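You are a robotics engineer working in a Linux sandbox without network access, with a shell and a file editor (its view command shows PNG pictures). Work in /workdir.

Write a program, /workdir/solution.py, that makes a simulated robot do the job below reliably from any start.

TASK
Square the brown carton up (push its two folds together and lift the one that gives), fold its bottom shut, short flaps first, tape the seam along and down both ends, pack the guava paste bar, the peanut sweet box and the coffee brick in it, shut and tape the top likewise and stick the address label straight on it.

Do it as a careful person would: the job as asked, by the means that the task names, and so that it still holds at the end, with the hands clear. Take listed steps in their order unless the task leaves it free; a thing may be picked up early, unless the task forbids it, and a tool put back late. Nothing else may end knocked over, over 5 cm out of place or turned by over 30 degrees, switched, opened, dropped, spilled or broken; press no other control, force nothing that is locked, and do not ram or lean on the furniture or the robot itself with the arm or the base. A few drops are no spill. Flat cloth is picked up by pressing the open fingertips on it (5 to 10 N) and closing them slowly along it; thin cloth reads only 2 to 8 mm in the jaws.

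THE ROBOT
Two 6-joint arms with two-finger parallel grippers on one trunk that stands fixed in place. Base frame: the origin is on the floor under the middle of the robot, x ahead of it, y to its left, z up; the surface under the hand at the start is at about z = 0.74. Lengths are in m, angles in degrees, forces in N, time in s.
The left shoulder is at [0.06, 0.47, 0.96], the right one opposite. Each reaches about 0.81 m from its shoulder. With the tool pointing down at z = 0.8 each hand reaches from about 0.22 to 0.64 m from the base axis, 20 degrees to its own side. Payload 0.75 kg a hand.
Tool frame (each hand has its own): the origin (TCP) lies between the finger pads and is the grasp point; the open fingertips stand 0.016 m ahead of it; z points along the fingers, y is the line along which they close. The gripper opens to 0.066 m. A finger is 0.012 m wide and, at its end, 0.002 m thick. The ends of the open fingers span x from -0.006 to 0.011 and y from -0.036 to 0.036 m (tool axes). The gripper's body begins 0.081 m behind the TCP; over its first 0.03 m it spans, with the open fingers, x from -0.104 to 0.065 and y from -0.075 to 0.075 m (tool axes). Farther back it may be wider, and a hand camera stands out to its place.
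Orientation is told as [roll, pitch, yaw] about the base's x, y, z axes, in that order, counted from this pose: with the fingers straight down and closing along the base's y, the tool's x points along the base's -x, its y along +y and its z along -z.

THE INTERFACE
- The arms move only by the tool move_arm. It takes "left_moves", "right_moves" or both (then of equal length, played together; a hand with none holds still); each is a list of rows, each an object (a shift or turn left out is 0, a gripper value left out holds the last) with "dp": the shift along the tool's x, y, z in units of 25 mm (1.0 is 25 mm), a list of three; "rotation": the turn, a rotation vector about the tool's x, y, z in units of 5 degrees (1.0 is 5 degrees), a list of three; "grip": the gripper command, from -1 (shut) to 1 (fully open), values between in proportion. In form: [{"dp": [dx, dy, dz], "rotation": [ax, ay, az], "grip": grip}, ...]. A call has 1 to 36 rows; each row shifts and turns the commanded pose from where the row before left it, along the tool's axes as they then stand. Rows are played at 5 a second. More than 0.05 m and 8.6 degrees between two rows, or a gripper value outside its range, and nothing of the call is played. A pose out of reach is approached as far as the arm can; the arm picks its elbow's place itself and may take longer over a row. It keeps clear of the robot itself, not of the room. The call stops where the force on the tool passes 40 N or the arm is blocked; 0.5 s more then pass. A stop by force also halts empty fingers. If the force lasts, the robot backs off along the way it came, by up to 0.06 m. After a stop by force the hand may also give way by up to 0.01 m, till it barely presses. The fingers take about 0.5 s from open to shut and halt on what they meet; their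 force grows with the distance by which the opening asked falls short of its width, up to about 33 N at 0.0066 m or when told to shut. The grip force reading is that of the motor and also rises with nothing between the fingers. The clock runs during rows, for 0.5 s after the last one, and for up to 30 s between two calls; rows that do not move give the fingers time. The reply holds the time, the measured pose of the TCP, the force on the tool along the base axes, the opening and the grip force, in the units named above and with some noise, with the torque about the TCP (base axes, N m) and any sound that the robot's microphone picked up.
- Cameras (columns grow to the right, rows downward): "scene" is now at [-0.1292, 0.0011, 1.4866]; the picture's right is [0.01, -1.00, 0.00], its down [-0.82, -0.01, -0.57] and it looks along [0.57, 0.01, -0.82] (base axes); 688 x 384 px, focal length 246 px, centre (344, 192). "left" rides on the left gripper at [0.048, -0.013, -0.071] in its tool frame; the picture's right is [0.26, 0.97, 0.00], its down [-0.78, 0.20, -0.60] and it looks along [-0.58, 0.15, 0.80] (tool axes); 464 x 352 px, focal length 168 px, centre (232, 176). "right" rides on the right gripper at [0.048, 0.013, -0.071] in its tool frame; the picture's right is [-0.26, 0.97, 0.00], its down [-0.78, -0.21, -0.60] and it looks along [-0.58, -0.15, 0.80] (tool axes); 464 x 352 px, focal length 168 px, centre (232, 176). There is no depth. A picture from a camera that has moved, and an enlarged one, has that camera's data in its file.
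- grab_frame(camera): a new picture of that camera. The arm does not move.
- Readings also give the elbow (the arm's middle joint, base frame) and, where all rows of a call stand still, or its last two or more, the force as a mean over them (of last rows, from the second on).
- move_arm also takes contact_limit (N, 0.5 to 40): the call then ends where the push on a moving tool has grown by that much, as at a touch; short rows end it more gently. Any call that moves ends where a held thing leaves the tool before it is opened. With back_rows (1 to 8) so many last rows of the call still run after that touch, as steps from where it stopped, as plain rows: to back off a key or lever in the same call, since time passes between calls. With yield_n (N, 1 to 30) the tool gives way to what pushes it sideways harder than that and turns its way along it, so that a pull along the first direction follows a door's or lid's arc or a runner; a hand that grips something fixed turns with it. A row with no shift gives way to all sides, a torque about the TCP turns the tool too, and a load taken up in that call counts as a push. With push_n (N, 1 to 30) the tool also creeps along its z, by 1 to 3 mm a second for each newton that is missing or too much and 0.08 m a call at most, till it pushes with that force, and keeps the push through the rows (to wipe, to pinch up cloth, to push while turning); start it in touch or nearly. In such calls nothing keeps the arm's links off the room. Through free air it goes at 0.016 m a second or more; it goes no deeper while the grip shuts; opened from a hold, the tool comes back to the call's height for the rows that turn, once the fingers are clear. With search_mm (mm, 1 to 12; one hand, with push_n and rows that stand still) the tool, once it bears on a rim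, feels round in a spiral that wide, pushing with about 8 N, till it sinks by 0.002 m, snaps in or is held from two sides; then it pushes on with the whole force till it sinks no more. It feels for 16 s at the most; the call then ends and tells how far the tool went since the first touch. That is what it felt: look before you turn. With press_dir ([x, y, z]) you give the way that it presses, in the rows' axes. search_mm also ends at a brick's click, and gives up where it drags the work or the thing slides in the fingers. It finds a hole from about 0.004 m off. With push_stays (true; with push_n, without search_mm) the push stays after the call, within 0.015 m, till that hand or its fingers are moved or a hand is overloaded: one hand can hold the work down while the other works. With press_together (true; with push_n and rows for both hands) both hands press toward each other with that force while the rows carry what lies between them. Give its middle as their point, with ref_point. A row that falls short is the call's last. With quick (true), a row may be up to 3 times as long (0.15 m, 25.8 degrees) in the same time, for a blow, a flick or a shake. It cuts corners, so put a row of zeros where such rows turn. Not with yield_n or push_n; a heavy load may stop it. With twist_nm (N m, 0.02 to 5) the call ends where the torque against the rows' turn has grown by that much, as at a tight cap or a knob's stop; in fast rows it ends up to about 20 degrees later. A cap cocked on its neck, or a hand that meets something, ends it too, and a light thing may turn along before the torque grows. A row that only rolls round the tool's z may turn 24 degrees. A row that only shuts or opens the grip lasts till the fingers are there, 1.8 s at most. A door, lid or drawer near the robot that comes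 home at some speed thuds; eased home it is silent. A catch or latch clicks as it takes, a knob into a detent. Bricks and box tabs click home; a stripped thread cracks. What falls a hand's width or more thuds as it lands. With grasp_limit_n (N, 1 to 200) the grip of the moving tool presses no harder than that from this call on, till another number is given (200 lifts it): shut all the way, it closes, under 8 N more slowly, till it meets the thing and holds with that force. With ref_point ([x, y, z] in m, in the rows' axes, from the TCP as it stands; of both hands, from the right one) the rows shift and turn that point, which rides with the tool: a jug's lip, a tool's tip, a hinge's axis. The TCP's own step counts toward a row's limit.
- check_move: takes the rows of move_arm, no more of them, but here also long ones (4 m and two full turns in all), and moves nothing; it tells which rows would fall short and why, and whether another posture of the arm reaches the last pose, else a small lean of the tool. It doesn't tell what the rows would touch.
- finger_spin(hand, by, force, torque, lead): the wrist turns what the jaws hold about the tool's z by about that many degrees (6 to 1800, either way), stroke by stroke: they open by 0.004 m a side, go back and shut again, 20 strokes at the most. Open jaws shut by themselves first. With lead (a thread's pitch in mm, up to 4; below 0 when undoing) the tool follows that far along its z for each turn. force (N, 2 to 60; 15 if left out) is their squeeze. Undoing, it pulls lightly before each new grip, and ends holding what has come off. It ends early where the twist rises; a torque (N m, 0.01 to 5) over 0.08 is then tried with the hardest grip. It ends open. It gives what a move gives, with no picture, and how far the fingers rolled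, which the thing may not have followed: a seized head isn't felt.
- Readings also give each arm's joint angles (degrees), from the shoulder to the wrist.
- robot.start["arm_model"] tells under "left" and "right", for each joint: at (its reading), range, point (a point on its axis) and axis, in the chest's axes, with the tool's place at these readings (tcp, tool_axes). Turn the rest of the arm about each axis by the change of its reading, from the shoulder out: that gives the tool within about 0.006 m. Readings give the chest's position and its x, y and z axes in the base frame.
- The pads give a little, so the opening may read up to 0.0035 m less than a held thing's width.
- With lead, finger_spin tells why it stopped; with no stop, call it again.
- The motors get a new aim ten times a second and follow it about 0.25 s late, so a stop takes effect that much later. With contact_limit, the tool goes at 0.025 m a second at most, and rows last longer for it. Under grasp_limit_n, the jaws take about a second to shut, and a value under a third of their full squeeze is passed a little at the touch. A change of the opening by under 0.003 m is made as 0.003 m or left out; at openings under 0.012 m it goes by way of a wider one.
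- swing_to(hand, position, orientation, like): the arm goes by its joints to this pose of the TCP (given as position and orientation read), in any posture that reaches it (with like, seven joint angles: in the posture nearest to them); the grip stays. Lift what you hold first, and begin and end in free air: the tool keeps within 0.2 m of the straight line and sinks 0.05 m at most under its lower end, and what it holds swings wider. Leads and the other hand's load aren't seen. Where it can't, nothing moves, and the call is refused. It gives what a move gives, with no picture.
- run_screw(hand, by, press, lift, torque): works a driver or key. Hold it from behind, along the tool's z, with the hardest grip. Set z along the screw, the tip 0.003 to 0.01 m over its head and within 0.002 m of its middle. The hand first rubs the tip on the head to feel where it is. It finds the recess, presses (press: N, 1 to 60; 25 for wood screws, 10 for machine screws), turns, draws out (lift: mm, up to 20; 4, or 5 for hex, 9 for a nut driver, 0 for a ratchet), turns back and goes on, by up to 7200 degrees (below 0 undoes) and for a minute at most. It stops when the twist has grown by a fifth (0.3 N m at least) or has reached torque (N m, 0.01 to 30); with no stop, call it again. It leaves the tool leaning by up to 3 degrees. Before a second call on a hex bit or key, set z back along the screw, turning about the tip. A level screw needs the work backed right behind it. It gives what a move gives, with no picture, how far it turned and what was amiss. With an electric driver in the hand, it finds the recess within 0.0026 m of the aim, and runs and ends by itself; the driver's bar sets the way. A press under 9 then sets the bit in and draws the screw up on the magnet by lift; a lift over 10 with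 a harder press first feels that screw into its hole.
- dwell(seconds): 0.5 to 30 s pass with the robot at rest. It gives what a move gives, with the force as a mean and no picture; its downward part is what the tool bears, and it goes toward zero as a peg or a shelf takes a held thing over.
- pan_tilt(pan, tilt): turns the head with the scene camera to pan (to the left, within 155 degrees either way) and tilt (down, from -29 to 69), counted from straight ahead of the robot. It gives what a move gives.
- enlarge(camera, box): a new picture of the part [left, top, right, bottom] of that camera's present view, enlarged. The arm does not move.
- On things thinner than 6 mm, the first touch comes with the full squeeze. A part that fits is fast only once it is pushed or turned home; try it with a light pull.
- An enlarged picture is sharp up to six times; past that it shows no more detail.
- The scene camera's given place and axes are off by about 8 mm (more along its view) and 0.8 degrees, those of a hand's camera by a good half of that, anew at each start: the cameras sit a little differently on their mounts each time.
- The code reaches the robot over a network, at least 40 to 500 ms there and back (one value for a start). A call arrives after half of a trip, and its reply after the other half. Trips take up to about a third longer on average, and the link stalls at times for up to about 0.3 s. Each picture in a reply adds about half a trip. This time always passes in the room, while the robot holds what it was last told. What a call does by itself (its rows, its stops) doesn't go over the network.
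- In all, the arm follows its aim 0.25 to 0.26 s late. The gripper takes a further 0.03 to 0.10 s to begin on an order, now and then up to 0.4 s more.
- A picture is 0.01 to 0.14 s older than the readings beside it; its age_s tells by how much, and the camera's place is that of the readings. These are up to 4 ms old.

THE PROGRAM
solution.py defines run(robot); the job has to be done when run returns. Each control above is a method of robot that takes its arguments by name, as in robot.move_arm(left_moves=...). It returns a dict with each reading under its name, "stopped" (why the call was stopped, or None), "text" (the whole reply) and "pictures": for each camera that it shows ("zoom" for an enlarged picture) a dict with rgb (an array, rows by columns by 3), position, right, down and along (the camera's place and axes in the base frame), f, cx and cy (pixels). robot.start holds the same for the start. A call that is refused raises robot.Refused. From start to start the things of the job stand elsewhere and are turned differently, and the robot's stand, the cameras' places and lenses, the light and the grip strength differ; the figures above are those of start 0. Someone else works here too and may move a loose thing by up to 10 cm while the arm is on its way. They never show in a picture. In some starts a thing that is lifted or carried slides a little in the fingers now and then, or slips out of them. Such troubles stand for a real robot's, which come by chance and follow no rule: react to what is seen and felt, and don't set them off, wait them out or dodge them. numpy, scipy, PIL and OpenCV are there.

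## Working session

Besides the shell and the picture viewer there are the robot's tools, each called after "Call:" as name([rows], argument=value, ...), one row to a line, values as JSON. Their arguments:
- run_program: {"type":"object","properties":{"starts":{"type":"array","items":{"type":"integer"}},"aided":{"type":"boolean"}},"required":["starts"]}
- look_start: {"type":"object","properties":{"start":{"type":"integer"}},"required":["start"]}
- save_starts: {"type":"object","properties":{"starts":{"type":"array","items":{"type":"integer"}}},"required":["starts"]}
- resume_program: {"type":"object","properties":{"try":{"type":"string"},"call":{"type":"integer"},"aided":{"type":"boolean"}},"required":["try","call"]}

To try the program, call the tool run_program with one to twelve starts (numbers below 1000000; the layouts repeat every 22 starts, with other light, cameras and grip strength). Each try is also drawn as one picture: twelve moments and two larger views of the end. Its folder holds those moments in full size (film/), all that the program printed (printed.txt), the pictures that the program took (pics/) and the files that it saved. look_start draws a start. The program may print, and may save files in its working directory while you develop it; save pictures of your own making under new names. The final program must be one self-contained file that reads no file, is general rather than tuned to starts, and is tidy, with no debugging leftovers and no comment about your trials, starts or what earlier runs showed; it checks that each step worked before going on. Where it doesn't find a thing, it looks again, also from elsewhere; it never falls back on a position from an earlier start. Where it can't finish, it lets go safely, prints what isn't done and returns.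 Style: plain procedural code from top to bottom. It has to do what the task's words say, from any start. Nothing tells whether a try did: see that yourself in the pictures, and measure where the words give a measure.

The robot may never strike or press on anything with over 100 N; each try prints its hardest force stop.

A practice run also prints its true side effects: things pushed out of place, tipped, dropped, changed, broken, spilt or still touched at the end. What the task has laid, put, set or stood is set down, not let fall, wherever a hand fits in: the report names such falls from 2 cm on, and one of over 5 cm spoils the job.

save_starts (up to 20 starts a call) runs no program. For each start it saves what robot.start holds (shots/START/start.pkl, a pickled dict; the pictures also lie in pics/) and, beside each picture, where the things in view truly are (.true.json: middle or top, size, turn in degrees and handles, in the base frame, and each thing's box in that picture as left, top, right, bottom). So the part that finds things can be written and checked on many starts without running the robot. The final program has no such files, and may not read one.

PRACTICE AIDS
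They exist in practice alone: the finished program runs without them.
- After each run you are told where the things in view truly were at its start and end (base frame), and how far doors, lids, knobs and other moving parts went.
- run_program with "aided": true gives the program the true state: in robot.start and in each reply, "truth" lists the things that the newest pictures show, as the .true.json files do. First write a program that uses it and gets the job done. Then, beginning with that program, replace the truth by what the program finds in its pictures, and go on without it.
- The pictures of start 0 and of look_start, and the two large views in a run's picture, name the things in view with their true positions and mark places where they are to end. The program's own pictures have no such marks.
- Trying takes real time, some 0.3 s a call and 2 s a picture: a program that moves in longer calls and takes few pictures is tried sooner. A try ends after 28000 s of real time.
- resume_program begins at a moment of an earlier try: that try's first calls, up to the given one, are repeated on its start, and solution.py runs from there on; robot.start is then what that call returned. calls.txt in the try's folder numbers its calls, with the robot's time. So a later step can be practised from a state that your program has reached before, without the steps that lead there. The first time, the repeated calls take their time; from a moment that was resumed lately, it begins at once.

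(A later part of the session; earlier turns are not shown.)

```bash
cd /workdir/dev; ls -la; wc -l core.py cam.py see.py cal.py things.py sq.py turn.py flap.py tape.py pack.py label.py job.py dbg.py; cat mk.sh res.sh all.py
```

```text
total 312
drwxr-xr-x 3 agent agent  4096 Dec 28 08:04 .
drwxr-xr-x 8 agent agent  4096 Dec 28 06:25 ..
-rw-r--r-- 1 agent agent    33 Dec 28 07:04 all.py
-rw-r--r-- 1 agent agent  4134 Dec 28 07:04 cal.py
-rw-r--r-- 1 agent agent   545 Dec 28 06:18 cal_start4.pkl
-rw-r--r-- 1 agent agent   545 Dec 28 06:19 cal_start5.pkl
-rw-r--r-- 1 agent agent  2316 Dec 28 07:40 cam.py
-rw-r--r-- 1 agent agent 13636 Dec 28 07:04 core.py
-rw-r--r-- 1 agent agent  8781 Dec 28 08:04 dbg.py
-rw-r--r-- 1 agent agent  6503 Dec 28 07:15 dry.py
-rw-r--r-- 1 agent agent   503 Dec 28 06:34 e41.py
-rw-r--r-- 1 agent agent   299 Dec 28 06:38 e42.py
-rw-r--r-- 1 agent agent  1306 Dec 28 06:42 e43.py
-rw-r--r-- 1 agent agent  1593 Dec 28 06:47 e44.py
-rw-r--r-- 1 agent agent   566 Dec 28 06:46 e45.py
-rw-r--r-- 1 agent agent  1391 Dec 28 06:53 e46.py
-rw-r--r-- 1 agent agent   985 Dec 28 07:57 e_res.py
-rw-r--r-- 1 agent agent  4783 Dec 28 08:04 flap.py
-rw-r--r-- 1 agent agent   602 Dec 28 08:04 job.py
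-rw-r--r-- 1 agent agent  1153 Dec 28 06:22 k16.py
-rw-r--r-- 1 agent agent  1534 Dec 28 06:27 k18.py
-rw-r--r-- 1 agent agent   917 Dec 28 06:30 k19.py
-rw-r--r-- 1 agent agent  1661 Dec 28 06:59 k20.py
-rw-r--r-- 1 agent agent  1027 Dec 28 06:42 k21.py
-rw-r--r-- 1 agent agent  1945 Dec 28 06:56 k22.py
-rw-r--r-- 1 agent agent  2404 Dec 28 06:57 k23.py
-rw-r--r-- 1 agent agent  1738 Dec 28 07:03 k24.py
-rw-r--r-- 1 agent agent   411 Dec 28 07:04 k25.py
-rw-r--r-- 1 agent agent   796 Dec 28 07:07 k26.py
-rw-r--r-- 1 agent agent  1100 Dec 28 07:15 k27.py
-rw-r--r-- 1 agent agent   813 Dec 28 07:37 k30.py
-rw-r--r-- 1 agent agent  1345 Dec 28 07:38 k31.py
-rw-r--r-- 1 agent agent  1276 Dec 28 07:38 k32.py
-rw-r--r-- 1 agent agent   947 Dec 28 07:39 k33.py
-rw-r--r-- 1 agent agent   843 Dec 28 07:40 k34.py
-rw-r--r-- 1 agent agent  1187 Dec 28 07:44 k35.py
-rw-r--r-- 1 agent agent   590 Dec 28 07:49 k36.py
-rw-r--r-- 1 agent agent   744 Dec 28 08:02 k37.py
-rw-r--r-- 1 agent agent  1360 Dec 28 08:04 k38.py
-rw-r--r-- 1 agent agent  3717 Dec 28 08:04 label.py
-rwxr-xr-x 1 agent agent   270 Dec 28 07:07 last.sh
-rw-r--r-- 1 agent agent   571 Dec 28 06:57 lay.py
-rw-r--r-- 1 agent agent  4331 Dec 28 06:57 layouts.json
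-rwxr-xr-x 1 agent agent   343 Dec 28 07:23 lg.sh
-rw-r--r-- 1 agent agent   844 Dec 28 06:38 look.py
-rwxr-xr-x 1 agent agent   262 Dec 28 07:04 mk.sh
-rw-r--r-- 1 agent agent   643 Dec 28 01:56 mont.py
-rw-r--r-- 1 agent agent  1349 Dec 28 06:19 off.py
drwxr-xr-x 3 agent agent  4096 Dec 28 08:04 old
-rw-r--r-- 1 agent agent  3727 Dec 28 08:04 pack.py
-rw-r--r-- 1 agent agent  1209 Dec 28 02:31 rect.py
-rwxr-xr-x 1 agent agent   947 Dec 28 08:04 res.sh
-rw-r--r-- 1 agent agent  4054 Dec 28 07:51 see.py
-rw-r--r-- 1 agent agent  7605 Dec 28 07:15 sq.py
-rw-r--r-- 1 agent agent  8401 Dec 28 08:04 tape.py
-rw-r--r-- 1 agent agent  4309 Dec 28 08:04 things.py
-rw-r--r-- 1 agent agent  5572 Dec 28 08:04 turn.py
-rw-r--r-- 1 agent agent  2607 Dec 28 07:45 x1.py
  375 core.py
   56 cam.py
   81 see.py
   84 cal.py
   92 things.py
  139 sq.py
  108 turn.py
   94 flap.py
  195 tape.py
   90 pack.py
   80 label.py
   15 job.py
  123 dbg.py
 1532 total
#!/bin/bash
# mk.sh eN.py : all parts + dev hooks + experiment -> ../solution.py
cd /workdir/dev; cat core.py cam.py see.py cal.py things.py sq.py turn.py flap.py tape.py pack.py label.py job.py dbg.py "$@" > ../solution.py; python3 -m py_compile ../solution.py
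#!/bin/bash
# res.sh 'python body' run:start:step ... : build a solution that resumes at the beginning of those steps
cd /workdir/dev; body="$1"; shift
python3 - "$body" "$@" > e_res.py <<'P'
import sys,re
print('RES=[')
for a in sys.argv[2:]:
    run,start,step=a.split(':'); log=open(f'../runs/{run}_start{start}/log.txt').read()
    cal=re.findall(r'CAL (.*)',log)[-1]; m=re.findall(r'STEP %s #(\d+) (\d+)s[^\[\n]*(\[.*\])?'%step,log)[0]
    print('(%s,%s,%r,%s),'%(m[1],step,cal,m[2])); print(f'{run}_start{start} call {m[0]} ({m[1]} s)',file=sys.stderr)
print(''']
def main(robot):
    t,step,cal,c=min(RES,key=lambda r:abs(r[0]-S['r']['clock'])); recall(cal); print('sightings CAL',cal); S['calls']=int(CALL) if 'CALL' in globals() else 0
    S.update(zip(('carton','rim','short','near','far','gun place'),[np.array(v) if isinstance(v,list) else v for v in c]))''')
print('    '+sys.argv[1].replace('\n','\n    '))
P
./mk.sh $EXTRA e_res.py
def main(robot):
    do_steps(0)
```

```bash
cd /workdir/dev; cat core.py job.py dbg.py
```

```text
import re
import numpy as np
import cv2
from scipy.optimize import least_squares, minimize
from scipy.spatial.transform import Rotation as Rot

X, Y, Z = np.eye(3)
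DOWN = np.diag([-1.0, 1.0, -1.0])
HANDS = ('left', 'right')
SIDE = {'left': 1, 'right': -1}
SHOULDER = {'left': np.array([0.06, 0.47, 0.96]), 'right': np.array([0.06, -0.47, 0.96])}
TABLE = 0.74
TIP = 0.0155
STIFFNESS = np.array([78.0, 750.0, 700.0, 33.0, 110.0, 8.0])
SENSE = {'left': np.array([-1, 1, 1, -1, 1, -1]), 'right': np.ones(6)}
PARK = (-10, -15, 100, 0, 80, 0)
S = {}


class Trouble(Exception):
    """A step could not be done."""


# ---------------------------------------------------------------- geometry

def V(*a):
    return np.array(a, float)


def unit(v):
    return np.asarray(v, float) / np.linalg.norm(v)


def rot(axis, deg):
    return cv2.Rodrigues(unit(axis) * np.radians(deg))[0]


def turned(v):
    return cv2.Rodrigues(np.radians(v))[0]


def rotvec(R):
    return Rot.from_matrix(R).as_rotvec(degrees=True)


def wrap(a, period=360.0):
    return (a + period / 2) % period - period / 2


def heading(v):
    return np.degrees(np.arctan2(v[1], v[0]))


def along(deg):
    return V(np.cos(np.radians(deg)), np.sin(np.radians(deg)), 0)


def frame(z, y):
    """Tool axes with the fingers along z, closing as nearly as may be along y."""
    z = unit(z)
    y = unit(y - z * (z @ y))
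    return np.stack([np.cross(y, z), y, z], 1)


def aim(azimuth, tilt, roll=0.0):
    """Tool axes with the fingers tilted from straight down toward the azimuth."""
    return rot(Z, azimuth) @ rot(Y, -tilt) @ DOWN @ rot(Z, roll)


def tip(p, R):
    """The pose that puts the middle of the fingertips at p."""
    return p - TIP * R[:, 2], R


def poke(p, azimuth, tilt):
    return tip(p, aim(azimuth, tilt))


def between(a, b, t):
    return a[0] + (b[0] - a[0]) * t, a[1] @ turned(rotvec(a[1].T @ b[1]) * t)


def forward(h, q):
    """Pose of the TCP at the joint angles q."""
    R, p = rot(Z, q[0]) @ rot(Y, q[1]), SHOULDER[h]
    p = p + R @ V(0.06, 0, 0.3)
    R = R @ rot(Y, q[2])
    p = p + 0.3 * R[:, 2]
    R = R @ rot(Z, q[3]) @ rot(Y, q[4]) @ rot(Z, q[5])
    return p + 0.2 * R[:, 2], R


def joints(h, pose, near=np.zeros(6)):
    """Joint angles for a pose, with the wrist in the posture nearest to `near`."""
    p, R = pose
    w = p - 0.2 * R[:, 2] - SHOULDER[h]
    d = np.clip(np.linalg.norm(w), 0.05, 0.6055)
    lift = np.degrees(np.arctan2(np.hypot(w[0], w[1]), w[2]))
    upper = lift - np.degrees(np.arccos((0.0036 + d * d) / (0.61188 * d)))
    lower = lift + np.degrees(np.arccos((d * d - 0.0036) / (0.6 * d)))
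    M = (rot(Z, heading(w)) @ rot(Y, lower)).T @ R
    bend, a = np.degrees(np.arccos(np.clip(M[2, 2], -1, 1))), heading(M[:, 2])
    if abs(wrap(a - near[3])) > 90:
        a, bend = a + 180, -bend
    a = near[3] + wrap(a - near[3])
    roll = heading(((rot(Z, a) @ rot(Y, bend)).T @ M)[:, 0])
    return V(heading(w), upper - 11.31, lower - upper + 11.31, a, bend, near[5] + wrap(roll - near[5]))


def margin(h, pose, near=np.zeros(6)):
    """Degrees that the tightest joint has to spare at a pose."""
    q = joints(h, pose, near)
    return min(103 + SIDE[h] * q[0], 68 - q[1], q[2] - 24, 165 - q[2], 172 - abs(q[3]), 123 - q[4], q[4] + 100, 172 - abs(q[5]))


# ---------------------------------------------------------------- arms

def take(reply):
    if 'left_position' in reply:
        S['r'] = reply
    note(reply)
    return reply


def wait(seconds):
    take(S['robot'].dwell(seconds=seconds))


def told(h):
    """The hand's pose as the motors tell it."""
    r = S['r']
    return V(*r[h + '_position']), Rot.from_euler('xyz', r[h + '_orientation'], degrees=True).as_matrix() @ DOWN


def read_joints(h):
    return joints(h, told(h), np.delete(S['r'][h + '_joint angles'], 2) * SENSE[h]) + S['offset'][h]


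def now(h):
    return forward(h, read_joints(h))


def force(h):
    return V(*S['r'][h + '_force'])


def width(h):
    return S['r'][h + '_gripper_width']


def torques(h, q, push, point=TIP * Z):
    """Joint torques with which a point that rides with the tool pushes with the given force."""
    R, p, axes, points = np.eye(3), SHOULDER[h], [], []
    for axis, angle, link in zip((Z, Y, Y, Z, Y, Z), q, (0 * Z, V(0.06, 0, 0.3), 0.3 * Z, 0 * Z, 0.2 * Z, point)):
        axes.append(R @ axis)
        points.append(p)
        R = R @ rot(axis, angle)
        p = p + R @ link
    return np.cross(axes, p - np.array(points)) @ push


def give(h, d):
    """How far the fingertips yield along d for each newton."""
    return np.sum(torques(h, S['q'][h], d) ** 2 / STIFFNESS)


def lead(h, q):
    """What the command has to lie beyond the joint angles q, for sag, friction and the push asked."""
    upper, hand = 0.306 * np.sin(np.radians(q[1] + 11.3)), 0.7 * torques(h, q, -Z)
    hand[1] = 0.15 * forward(h, q)[1][:, 2] @ along(q[0])
    drag = V(0.15, 0.52 + 1.6 * max(upper, 0), 0.52, 0.22, 0.27, 0.25)
    sag = V(0, -0.45 - 3.3 * upper - 1.9 * hand[1], -0.4, -1.6 * hand[3], -0.15 * np.cos(np.radians(q[3])) - 1.6 * hand[4], 0)
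    effort = torques(h, q, S['push'][h], S['point'][h]) + torques(h, q, *S['load'][h])
    return drag * S['slip'][h] + sag + S['bias'][h] + np.degrees(effort / STIFFNESS) - S['offset'][h]


def bear(h, weight=0.0, middle=0 * Z, point=TIP * Z):
    """Note what the hand carries, and with which point of that it will push; both in the tool's axes."""
    S['load'][h], S['point'][h] = (weight * Z, middle), point


def adopt(h):
    """Take the place where the hand is for the place where it should be."""
    S['goal'][h], S['q'][h] = now(h), read_joints(h)


def settle(h, push):
    """Start afresh from the readings, knowing only with what force the hand pushes."""
    adopt(h)
    S['push'][h] = push
    S['cmd'][h] = forward(h, S['q'][h] + lead(h, S['q'][h]))[0], S['cmd'][h][1]


def begin(robot):
    S.update(robot=robot, goal={}, q={}, cmd={}, slip={}, bias={}, push={}, point={}, load={}, whole={}, drifted=set(HANDS))
    S.update(offset={h: np.zeros(6) for h in HANDS}, mount={c: np.zeros(6) for c in HANDS + ('scene',)})
    take(robot.start)
    for h in HANDS:
        S['slip'][h], S['bias'][h], S['push'][h] = np.zeros(6), np.zeros(6), np.zeros(3)
        bear(h)
        adopt(h)
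        S['cmd'][h] = forward(h, S['q'][h] + lead(h, S['q'][h]))


def commands(paths, push):
    """For each row, the pose to send to each hand, so that it passes its path with the push asked."""
    count = len(next(iter(paths.values())))
    steps = {h: (f - S['push'][h]) / count for h, f in push.items()}
    sent = [{h: S['cmd'][h] for h in paths}]
    for k in range(count):
        row, last = {}, sent[-1]
        for h, path in paths.items():
            q = joints(h, path[k], S['q'][h])
            check_reach(h, path[k], q)
            S['push'][h] = S['push'][h] + steps.get(h, 0)
            S['slip'][h] = np.clip(S['slip'][h] + (q - S['q'][h]) / 0.2, -1, 1)
            S['q'][h], S['goal'][h], row[h] = q, path[k], forward(h, q + lead(h, q))
        n = 1 + int(max(max(np.linalg.norm(row[h][0] - last[h][0]) / 0.048,
                            np.linalg.norm(rotvec(last[h][1].T @ row[h][1])) / 8.4) for h in paths))
        sent += [{h: between(last[h], row[h], (i + 1) / n) for h in paths} for i in range(n)]
    return sent


def play(paths, grips, push=None, **options):
    """Play poses at five a second, easing over to the push asked."""
    everything = commands(paths, push or {})
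    for first in range(0, len(everything) - 1, 36):
        sent, rows = everything[first:first + 37], {}
        for h in paths:
            rows[h + '_moves'] = [{'dp': (a[h][1].T @ (b[h][0] - a[h][0]) / 0.025).tolist(),
                                   'rotation': (rotvec(a[h][1].T @ b[h][1]) / 5).tolist(),
                                   **({'grip': float(grips[h])} if h in grips else {})} for a, b in zip(sent, sent[1:])]
        reply = take(S['robot'].move_arm(**rows, **options))
        S['cmd'].update(sent[-1])
        why = reply['stopped'] or next((key for key in reply if 'out of reach' in key), None)
        if why or 'push_n' in options:
            S['drifted'] |= set(paths)
        if why:
            said(why)
            row = re.search(r'row (\d+)', why)
            for h in paths:
                adopt(h)
                S['push'][h] = np.zeros(3)
                if not reply['stopped']:
                    S['cmd'][h] = forward(h, S['q'][h] + lead(h, S['q'][h]))
                elif row and "row's line" in why:
                    k = min(int(row.group(1)), len(sent) - 1)
                    (a, _), (b, R) = sent[k - 1][h], sent[k][h]
                    S['cmd'][h] = a + (b - a) * ((told(h)[0] - a) @ (b - a)) / ((b - a) @ (b - a) + 1e-9), R
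                else:
                    S['cmd'][h] = told(h)
            raise Trouble('a move was cut short (%s)' % why.split(';')[0])


def move(left=None, right=None, speed=0.18, turn=35, grips=None, hold=0, **options):
    """Move one or both hands in straight lines through a pose or a list of poses."""
    ways = {h: w if isinstance(w, list) else [w] for h, w in zip(HANDS, (left, right)) if w is not None}
    paths, last = {h: [] for h in ways}, dict(S['goal'])
    for k in range(max(len(w) for w in ways.values())):
        goal = {h: w[min(k, len(w) - 1)] for h, w in ways.items()}
        n = max(max(np.linalg.norm(goal[h][0] - last[h][0]) / speed,
                    np.linalg.norm(rotvec(last[h][1].T @ goal[h][1])) / turn) for h in ways)
        n = max(1, int(np.ceil(5 * n - 1e-6)))
        for h in ways:
            paths[h] += [between(last[h], goal[h], (i + 1) / n) for i in range(n)]
        last.update(goal)
    play({h: paths[h] + [last[h]] * hold for h in ways}, grips or {}, **options)


def glide(goal, **options):
    """Move the arms evenly to these joint angles."""
    rows = 1 + int(max(np.abs((q - S['q'][h]) / (6, 6, 7, 9, 9, 12)).max() for h, q in goal.items()))
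    play({h: [forward(h, S['q'][h] + (q - S['q'][h]) * (k + 1) / rows) for k in range(rows)] for h, q in goal.items()}, {}, **options)


def swing(h, pose, near=np.zeros(6), detour=True):
    """Go to a pose by the joints, into the wrist posture nearest to `near`."""
    q = joints(h, pose, near)
    S['slip'][h], S['bias'][h], S['push'][h] = np.clip((q - S['q'][h]) / 0.2, -1, 1), np.zeros(6), np.zeros(3)
    p, R = forward(h, q + lead(h, q))
    try:
        reply = take(S['robot'].swing_to(hand=h, position=p.tolist(), like=np.insert(q * SENSE[h], 2, 0).tolist(),
                                         orientation=Rot.from_matrix(R @ DOWN).as_euler('xyz', degrees=True).tolist()))
    except S['robot'].Refused as refusal:
        if not detour:
            raise Trouble('the %s arm finds no way' % h)
        said('swing refused %s %s %s' % (refusal, S['q'][h].round(), q.round()))
        half = (q + S['q'][h]) / 2 + V(0, -8, -5, 0, 0, 0)
        swing(h, forward(h, half), half, False)
        return swing(h, pose, q, False)
    S['goal'][h], S['q'][h], S['cmd'][h] = pose, q, (p, R)
    S['drifted'].discard(h)
    if reply['stopped']:
        raise Trouble('the %s arm met something' % h)


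def park(*hands):
    """Take the hands up and aside, out of the scene camera's way."""
    for h in hands:
        swing(h, forward(h, PARK * SENSE[h]))


def back(pose, d):
    return pose[0] - d * pose[1][:, 2], pose[1]


def withdraw():
    """Draw the hands back and up from wherever they are, and park them."""
    for h in HANDS:
        p, R = S['goal'][h]
        if np.abs(S['q'][h] - PARK * SENSE[h]).max() > 3:
            if p[2] < 1.02:
                go(h, [back((p, R), 0.05), (p - 0.08 * R[:, 2] + min(1.02 - p[2], 0.08) * Z, R)], push=0 * Z)
            park(h)


def attempt(step, *args):
    """Do a step, beginning it again if it goes wrong."""
    for _ in range(3):
        try:
            return step(*args)
        except Trouble as trouble:
            failed(step, trouble)
            withdraw()
    return step(*args)


def go(h, way, grip=None, push=None, **options):
    move(**{h: way}, grips=None if grip is None else {h: grip}, push=None if push is None else {h: push}, **options)


def shift(h, d, **options):
    go(h, (S['goal'][h][0] + d, S['goal'][h][1]), **options)


def grip(h, value, **options):
    play({h: [S['goal'][h]]}, {h: value}, **options)


def press(h, newtons):
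    """Lean on what is under the fingertips, and go on leaning."""
    go(h, S['goal'][h], push_n=newtons, press_dir=list(S['goal'][h][1].T @ -Z), push_stays=True, hold=8)
    settle(h, -newtons * Z)


def learn(*hands):
    """In free air: learn by how much the joints miss their aim, and allow for it from now on."""
    for h in hands:
        p, R = now(h)
        if h in S['drifted']:
            S['drifted'].discard(h)
            S['cmd'][h], p = (S['cmd'][h][0] - lag(h), S['cmd'][h][1]), S['goal'][h][0]
        miss = S['q'][h] - joints(h, (p, R), S['q'][h])
        if abs(S['q'][h][4]) < 15:
            miss[5], miss[3] = miss[5] + miss[3], 0
        S['bias'][h] = np.clip(S['bias'][h] + miss, -5, 5)


def arrive(*hands, within=0.003):
    """In free air: make good what the hands still miss of their aim."""
    for _ in range(3):
        if max(np.linalg.norm(lag(h)) for h in hands) < within:
            return
        learn(*hands)
        move(**{h: S['goal'][h] for h in hands}, hold=1)


def require(condition, complaint):
    if not condition:
        raise Trouble(complaint)


def lag(h):
    """From where the hand is to where it should be."""
    return S['goal'][h][0] - now(h)[0]


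# ---------------------------------------------------------------- the job

def erect():
    stand(square())


def shutting(end):
    return [('folding the %s short flaps' % end, fold_short), ('folding the %s long flaps' % end, fold_long), ('taping the ' + end, tape)]


STEPS = [('calibrating', calibrate), ('squaring the carton up', erect), *shutting('bottom'), ('turning the carton over', flip),
         *[('packing the ' + name, pack, name, side) for name, side in zip(GOODS, (-1, 1, 0))],
         *shutting('top'), ('laying the label on', lay_label), ('pressing the label down', press_label)]
import json
np.set_printoptions(precision=4, suppress=True, linewidth=200)
T = {}
HEARD=[]
def heard():
    h=','.join(HEARD); HEARD.clear(); return h and 'HEARD '+h
def note(r):
    S['calls'] = S.get('calls', -1) + 1
    if r.get('heard'): HEARD.append(r['heard'])
    for t in r.get('truth', []): T[t['name'].replace('brown carton ', '')] = dict(t, at=S['r']['clock'])
DRY=False
def expect(f):
    if not f(): raise SystemExit('expect')
def said(why):
    if 'reach' in why: print([(k,v) for k,v in S['r'].items() if 'reach' in k])
    print('  stop:', re.sub(r'stopped in |the force on the tool |; the commanded.*| by as much as was asked|\(the readings.*?\)', '', why))
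def check_reach(h, pose, q):
    if margin(h, pose, q) < -3 and S.get('warned') != S['r']['clock']: print('  !reach', h, pose[0], q.round()); S['warned'] = S['r']['clock']
def tell(*a): print('  ',*[np.round(x,3) if isinstance(x,(np.ndarray,tuple)) else x for x in a])
def snap(name, p=(0.42, 0.0, 0.85), span=0.8, cam='scene'):
    if DRY: return
    if cam not in S['whole']: picture(cam)
    P = picture(cam) if (span is None or cam!='scene' and span==0.8) else close_up(V(*p), span, cam)
    keep(name, P); return P
def preset(k):
    """calibration of start 4 or 5, for resumed experiments"""
    o,m=CAL[k]
    for h in HANDS: S['offset'][h]=V(*o[h]); adopt(h)
    for c in m: S['mount'][c]=V(*m[c])
    for c in m: picture(c)
CAL={4: ({'left': [0.9154, -0.2947, 0.1355, -1.8893, 1.3519, -1.3371], 'right': [-1.4699, -0.3031, -0.0953, 4.6031, 1.4582, 2.4503]}, {'left': [-0.0002, 0.0022, 0.0013, 0.2342, 0.349, -0.196], 'right': [0.0002, 0.0013, -0.0007, 0.2928, 0.0021, -0.0226], 'scene': [-0.0048, 0.0002, 0.019, 0.4811, -0.6196, -0.0441]}), 5: ({'left': [1.4463, -0.2844, 0.251, -2.6118, 0.3499, 1.3432], 'right': [-1.1647, 0.1252, -0.3412, 4.1278, -0.6461, -2.4669]}, {'left': [-0.0045, -0.0026, -0.007, 0.1322, -0.0987, 0.0588], 'right': [0.0012, -0.0038, -0.0025, 0.2167, -0.1618, -0.024], 'scene': [0.0064, -0.0045, -0.0021, 0.257, -0.6133, -0.7371]})}
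def plain(v):
    if isinstance(v, dict): return {k: plain(x) for k, x in v.items()}
    if isinstance(v, (list, tuple)): return [plain(x) for x in v]
    return v.tolist() if isinstance(v, (np.ndarray, np.generic)) else v
def keep(name, P, **extra):
    if DRY: return
    S['n'] = S.get('n', 0) + 1
    cv2.imwrite('s%02d_%s.png' % (S['n'], name), P['rgb'][..., ::-1])
    json.dump(plain({k: v for k, v in P.items() if k not in ('rgb','maps')} | {'truth': T, 'extra': extra, 'cal': [S['offset'],S['mount']], 'r': {k: v for k, v in S['r'].items() if k.startswith(('left', 'right', 'clock'))}}), open('s%02d_%s.json' % (S['n'], name), 'w'))
def sh(tag, *hs, a=False):
    t = ' '.join('|%s %s lag %s F%s' % (h[0], ' '.join('%.0f' % (1000*x) for x in now(h)[0]), ','.join('%.0f' % (1000*x) for x in lag(h)), ','.join('%.0f' % x for x in force(h))) + (' w%.1f' % (1000*width(h)) if 0.001 < width(h) < 0.064 else '') for h in hs)
    print('%s %.0fs %s %s %s' % (tag, S['r']['clock'], t, angles() if a else '', heard()))
def angles():
    if not T: return ''
    return ' '.join('%s=%.0f' % (''.join(w[0] for w in k.split()), t['now']) for k, t in sorted(T.items(), key=lambda kv: kv[0].split()[::-1]) if 'now' in t and t['at'] == S['r']['clock'] and abs(t['now']) > 2.5 and abs(t['now']-90) > 1.1 and k not in ('back wall','right wall')) + ''.join(' %s%s %s' % (k[:2], [round(1000*x) for x in T[k].get('top', T[k].get('centre'))], T[k].get('yaw','')) for k in ([k for k in ('inside','brown carton','back wall') if k in T and T[k]['at'] == S['r']['clock']][:1]))

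import builtins, traceback
def print(*a):
    """details go to log.txt; only say() reaches the reply"""
    if DRY: return builtins.print(*a)
    with open('log.txt', 'a') as f: builtins.print(*a, file=f)
def say(*a):
    print(*a)
    if not DRY: builtins.print(*a)
def seen(P, shape, guess, x, camera, visible, coloured, spilt):
    parts = shape(*x); name = parts[-1][0] + str(len(parts)); im = P['rgb'].copy()
    print('   seen %s %s %s moved %s vis %.2f col %.2f spilt %.2f' % (name, camera, np.round(x * (1000, 1000, 1, 1)[:len(x)]).astype(int), np.round((x - guess) * (1000, 1000, 1, 1)[:len(x)]).astype(int), visible, coloured, spilt))
    if coloured < 0.9 or visible < 0.5:
        for m in paint(P, parts).values(): cv2.drawContours(im, cv2.findContours(m, cv2.RETR_LIST, cv2.CHAIN_APPROX_NONE)[0], -1, (0, 255, 0), 1)
        keep('poor_' + name, {**P, 'rgb': im})
def where(e):
    return ' '.join('%s:%d' % (f.name, f.lineno) for f in traceback.extract_tb(e.__traceback__) if f.name not in ('attempt', 'play', 'move', 'go', 'require', 'run', 'main', 'do_steps'))
def failed(step, trouble):
    say('TROUBLE #%d %.0fs %s | %s' % (S['calls'], S['r']['clock'], str(trouble)[:150], where(trouble))); sh('at', *HANDS); snap('trouble')
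    S['troubles'] = S.get('troubles', 0) + 1
    if S['troubles'] >= GIVE_UP and 'moved while' not in str(trouble): raise SystemExit('trouble')
GIVE_UP = 3
def calibrated(sightings):
    print('sightings', len(sightings), 'CAL', plain([{k: v.round(4) for k, v in S[n].items()} for n in ('offset', 'mount')]))
def fitted(pictures, parts):
    if DRY: return
    for P in pictures:
        im=P['rgb'].copy()
        for m in paint(P, parts).values(): cv2.drawContours(im, cv2.findContours(m, cv2.RETR_LIST, cv2.CHAIN_APPROX_NONE)[0], -1, (0, 255, 0), 1)
        keep('fit', {**P, 'rgb': im})
def rolled(w, m, yaw, rim, h=None):
    if DRY: return
    B = np.stack([along(yaw + 90), along(yaw), Z], 1); p, R = now('right'); f = lambda v: ','.join('%.0f' % x for x in v)
    print('   roll %.0f,%.0f,%.0f at %s F %s w%.1f %s' % (1000 * w[0], 1000 * w[1], w[2], f(1000 * (p + R @ S['gun'][0] - m - (rim + 0.002) * Z) @ B), f(force('right') @ B), 1000 * width('right'), heard()))
def do_steps(first, last=99):
    for k, (what, step, *args) in list(enumerate(STEPS))[first:last + 1]:
        print('STEP %d #%d %.0fs %s %s' % (k, S['calls'], S['r']['clock'], what, plain([S[k] for k in ('carton','rim','short','near','far','gun place') if k in S]))); S['step'] = k
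        attempt(step, *args)
    say('ALL DONE %.0fs' % S['r']['clock'])
def recall(run):
    """calibration from an earlier run's log, for resumed experiments"""
    CAL['x'] = eval(run); preset('x')
def run(robot):
    begin(robot)
    try: main(robot)
    except BaseException as e:
        say('ABORT step', S.get('step'), repr(e), '' if isinstance(e, SystemExit) else where(e))
def gun_truth():
    for cam in ('scene','right','left'):
        take(S['robot'].grab_frame(camera=cam)); t=T.get('red tape gun')
        if t and t['at']==S['r']['clock']: break
    else: print('  gun unseen')
    c=V(*t['centre'])
    if t['tilt']<2: return c, rot(Z,t['yaw'])
    G0=now('right')[1]@S['gun'][1]
    def res(v):
        G=Rot.from_rotvec(v).as_matrix()@G0
        return np.r_[(G@V(-0.0954,-0.0173,0)-(V(*t['handles'][0])-c))/0.001,(np.degrees(np.arccos(G[2,2]))-t['tilt'])/0.5,(np.degrees(v)@G0[:,0])/0.3]
    return c, Rot.from_rotvec(least_squares(res,np.zeros(3)).x).as_matrix()@G0
def box_now():
    t=T['brown carton']; ts=[T[k] for k in ('left wall','right wall','back wall') if k in T]
    if T['left wall']['at']==T.get('right wall',{'at':0})['at']>t['at']:
        a=[T[k] for k in ('left wall','right wall')]; m=(V(*a[0]['centre'])+V(*a[1]['centre']))/2; return V(m[0],m[1],TABLE), wrap(heading(V(*a[0]['centre'])-m)-90-45,180)+45
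    o=max(ts,key=lambda v:v['at']); yaw=wrap(t['yaw']+90-45,180)+45; c=V(*t['centre']); n=along(yaw)*np.sign((V(*o['centre'])-c)@along(yaw))
    return V(*(c+0.0867*n)[:2],TABLE), yaw
def gs(w,m,yaw,rim,h0=None):
    r0=S['r']; gs1(w,m,yaw,rim); S['r']={**S['r'],'heard':r0.get('heard','')}
def gs1(w,m,yaw,rim):
    """true roller in the box's axes; twist of the gun in the grip about its own handle, pivot and roller axes"""
    h=heard(); c,G=gun_truth(); mt,yt=box_now(); B=np.stack([along(yaw+90),along(yaw),Z],1); p,R=now('right'); f=lambda v:','.join('%.0f'%x for x in v)
    r=(c+G@ROLLER-mt-(rim+0.002)*Z)@np.stack([along(yt+90),along(yt),Z],1)
    print('   roll %.0f,%.0f,%.0f fk %s true %s psi%.0f axis %s twist %s F %s w%.1f box %s %s'%(1000*w[0],1000*w[1],w[2],f(1000*(p+R@S['gun'][0]-m-(rim+0.002)*Z)@B),f(1000*r),np.degrees(np.arctan2(-G[:,0]@B[:,0],-G[2,0])),f(np.degrees(V(G[:,2]@along(yt+90),G[2,2]))),f(rotvec(S['gun'][1].T@R.T@G)),f(force('right')@B),1000*width('right'),f([*(1000*(mt-m)@B)[:2],yt-yaw]),h))
def views(tag,m,yaw,rim):
    if DRY: return
    c,G=gun_truth(); box=box_now(); p,R=now('right'); ex=dict(gun=[c,G],box=box,seen=[m,yaw],hand=[p,R],held=S['gun'],rim=rim)
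    keep(tag+'_scene',close_up(m+(rim+0.04)*Z-0.06*along(yaw+90),0.5),**ex)
    for h in HANDS: keep(tag+'_'+h,picture(h),**ex)
```

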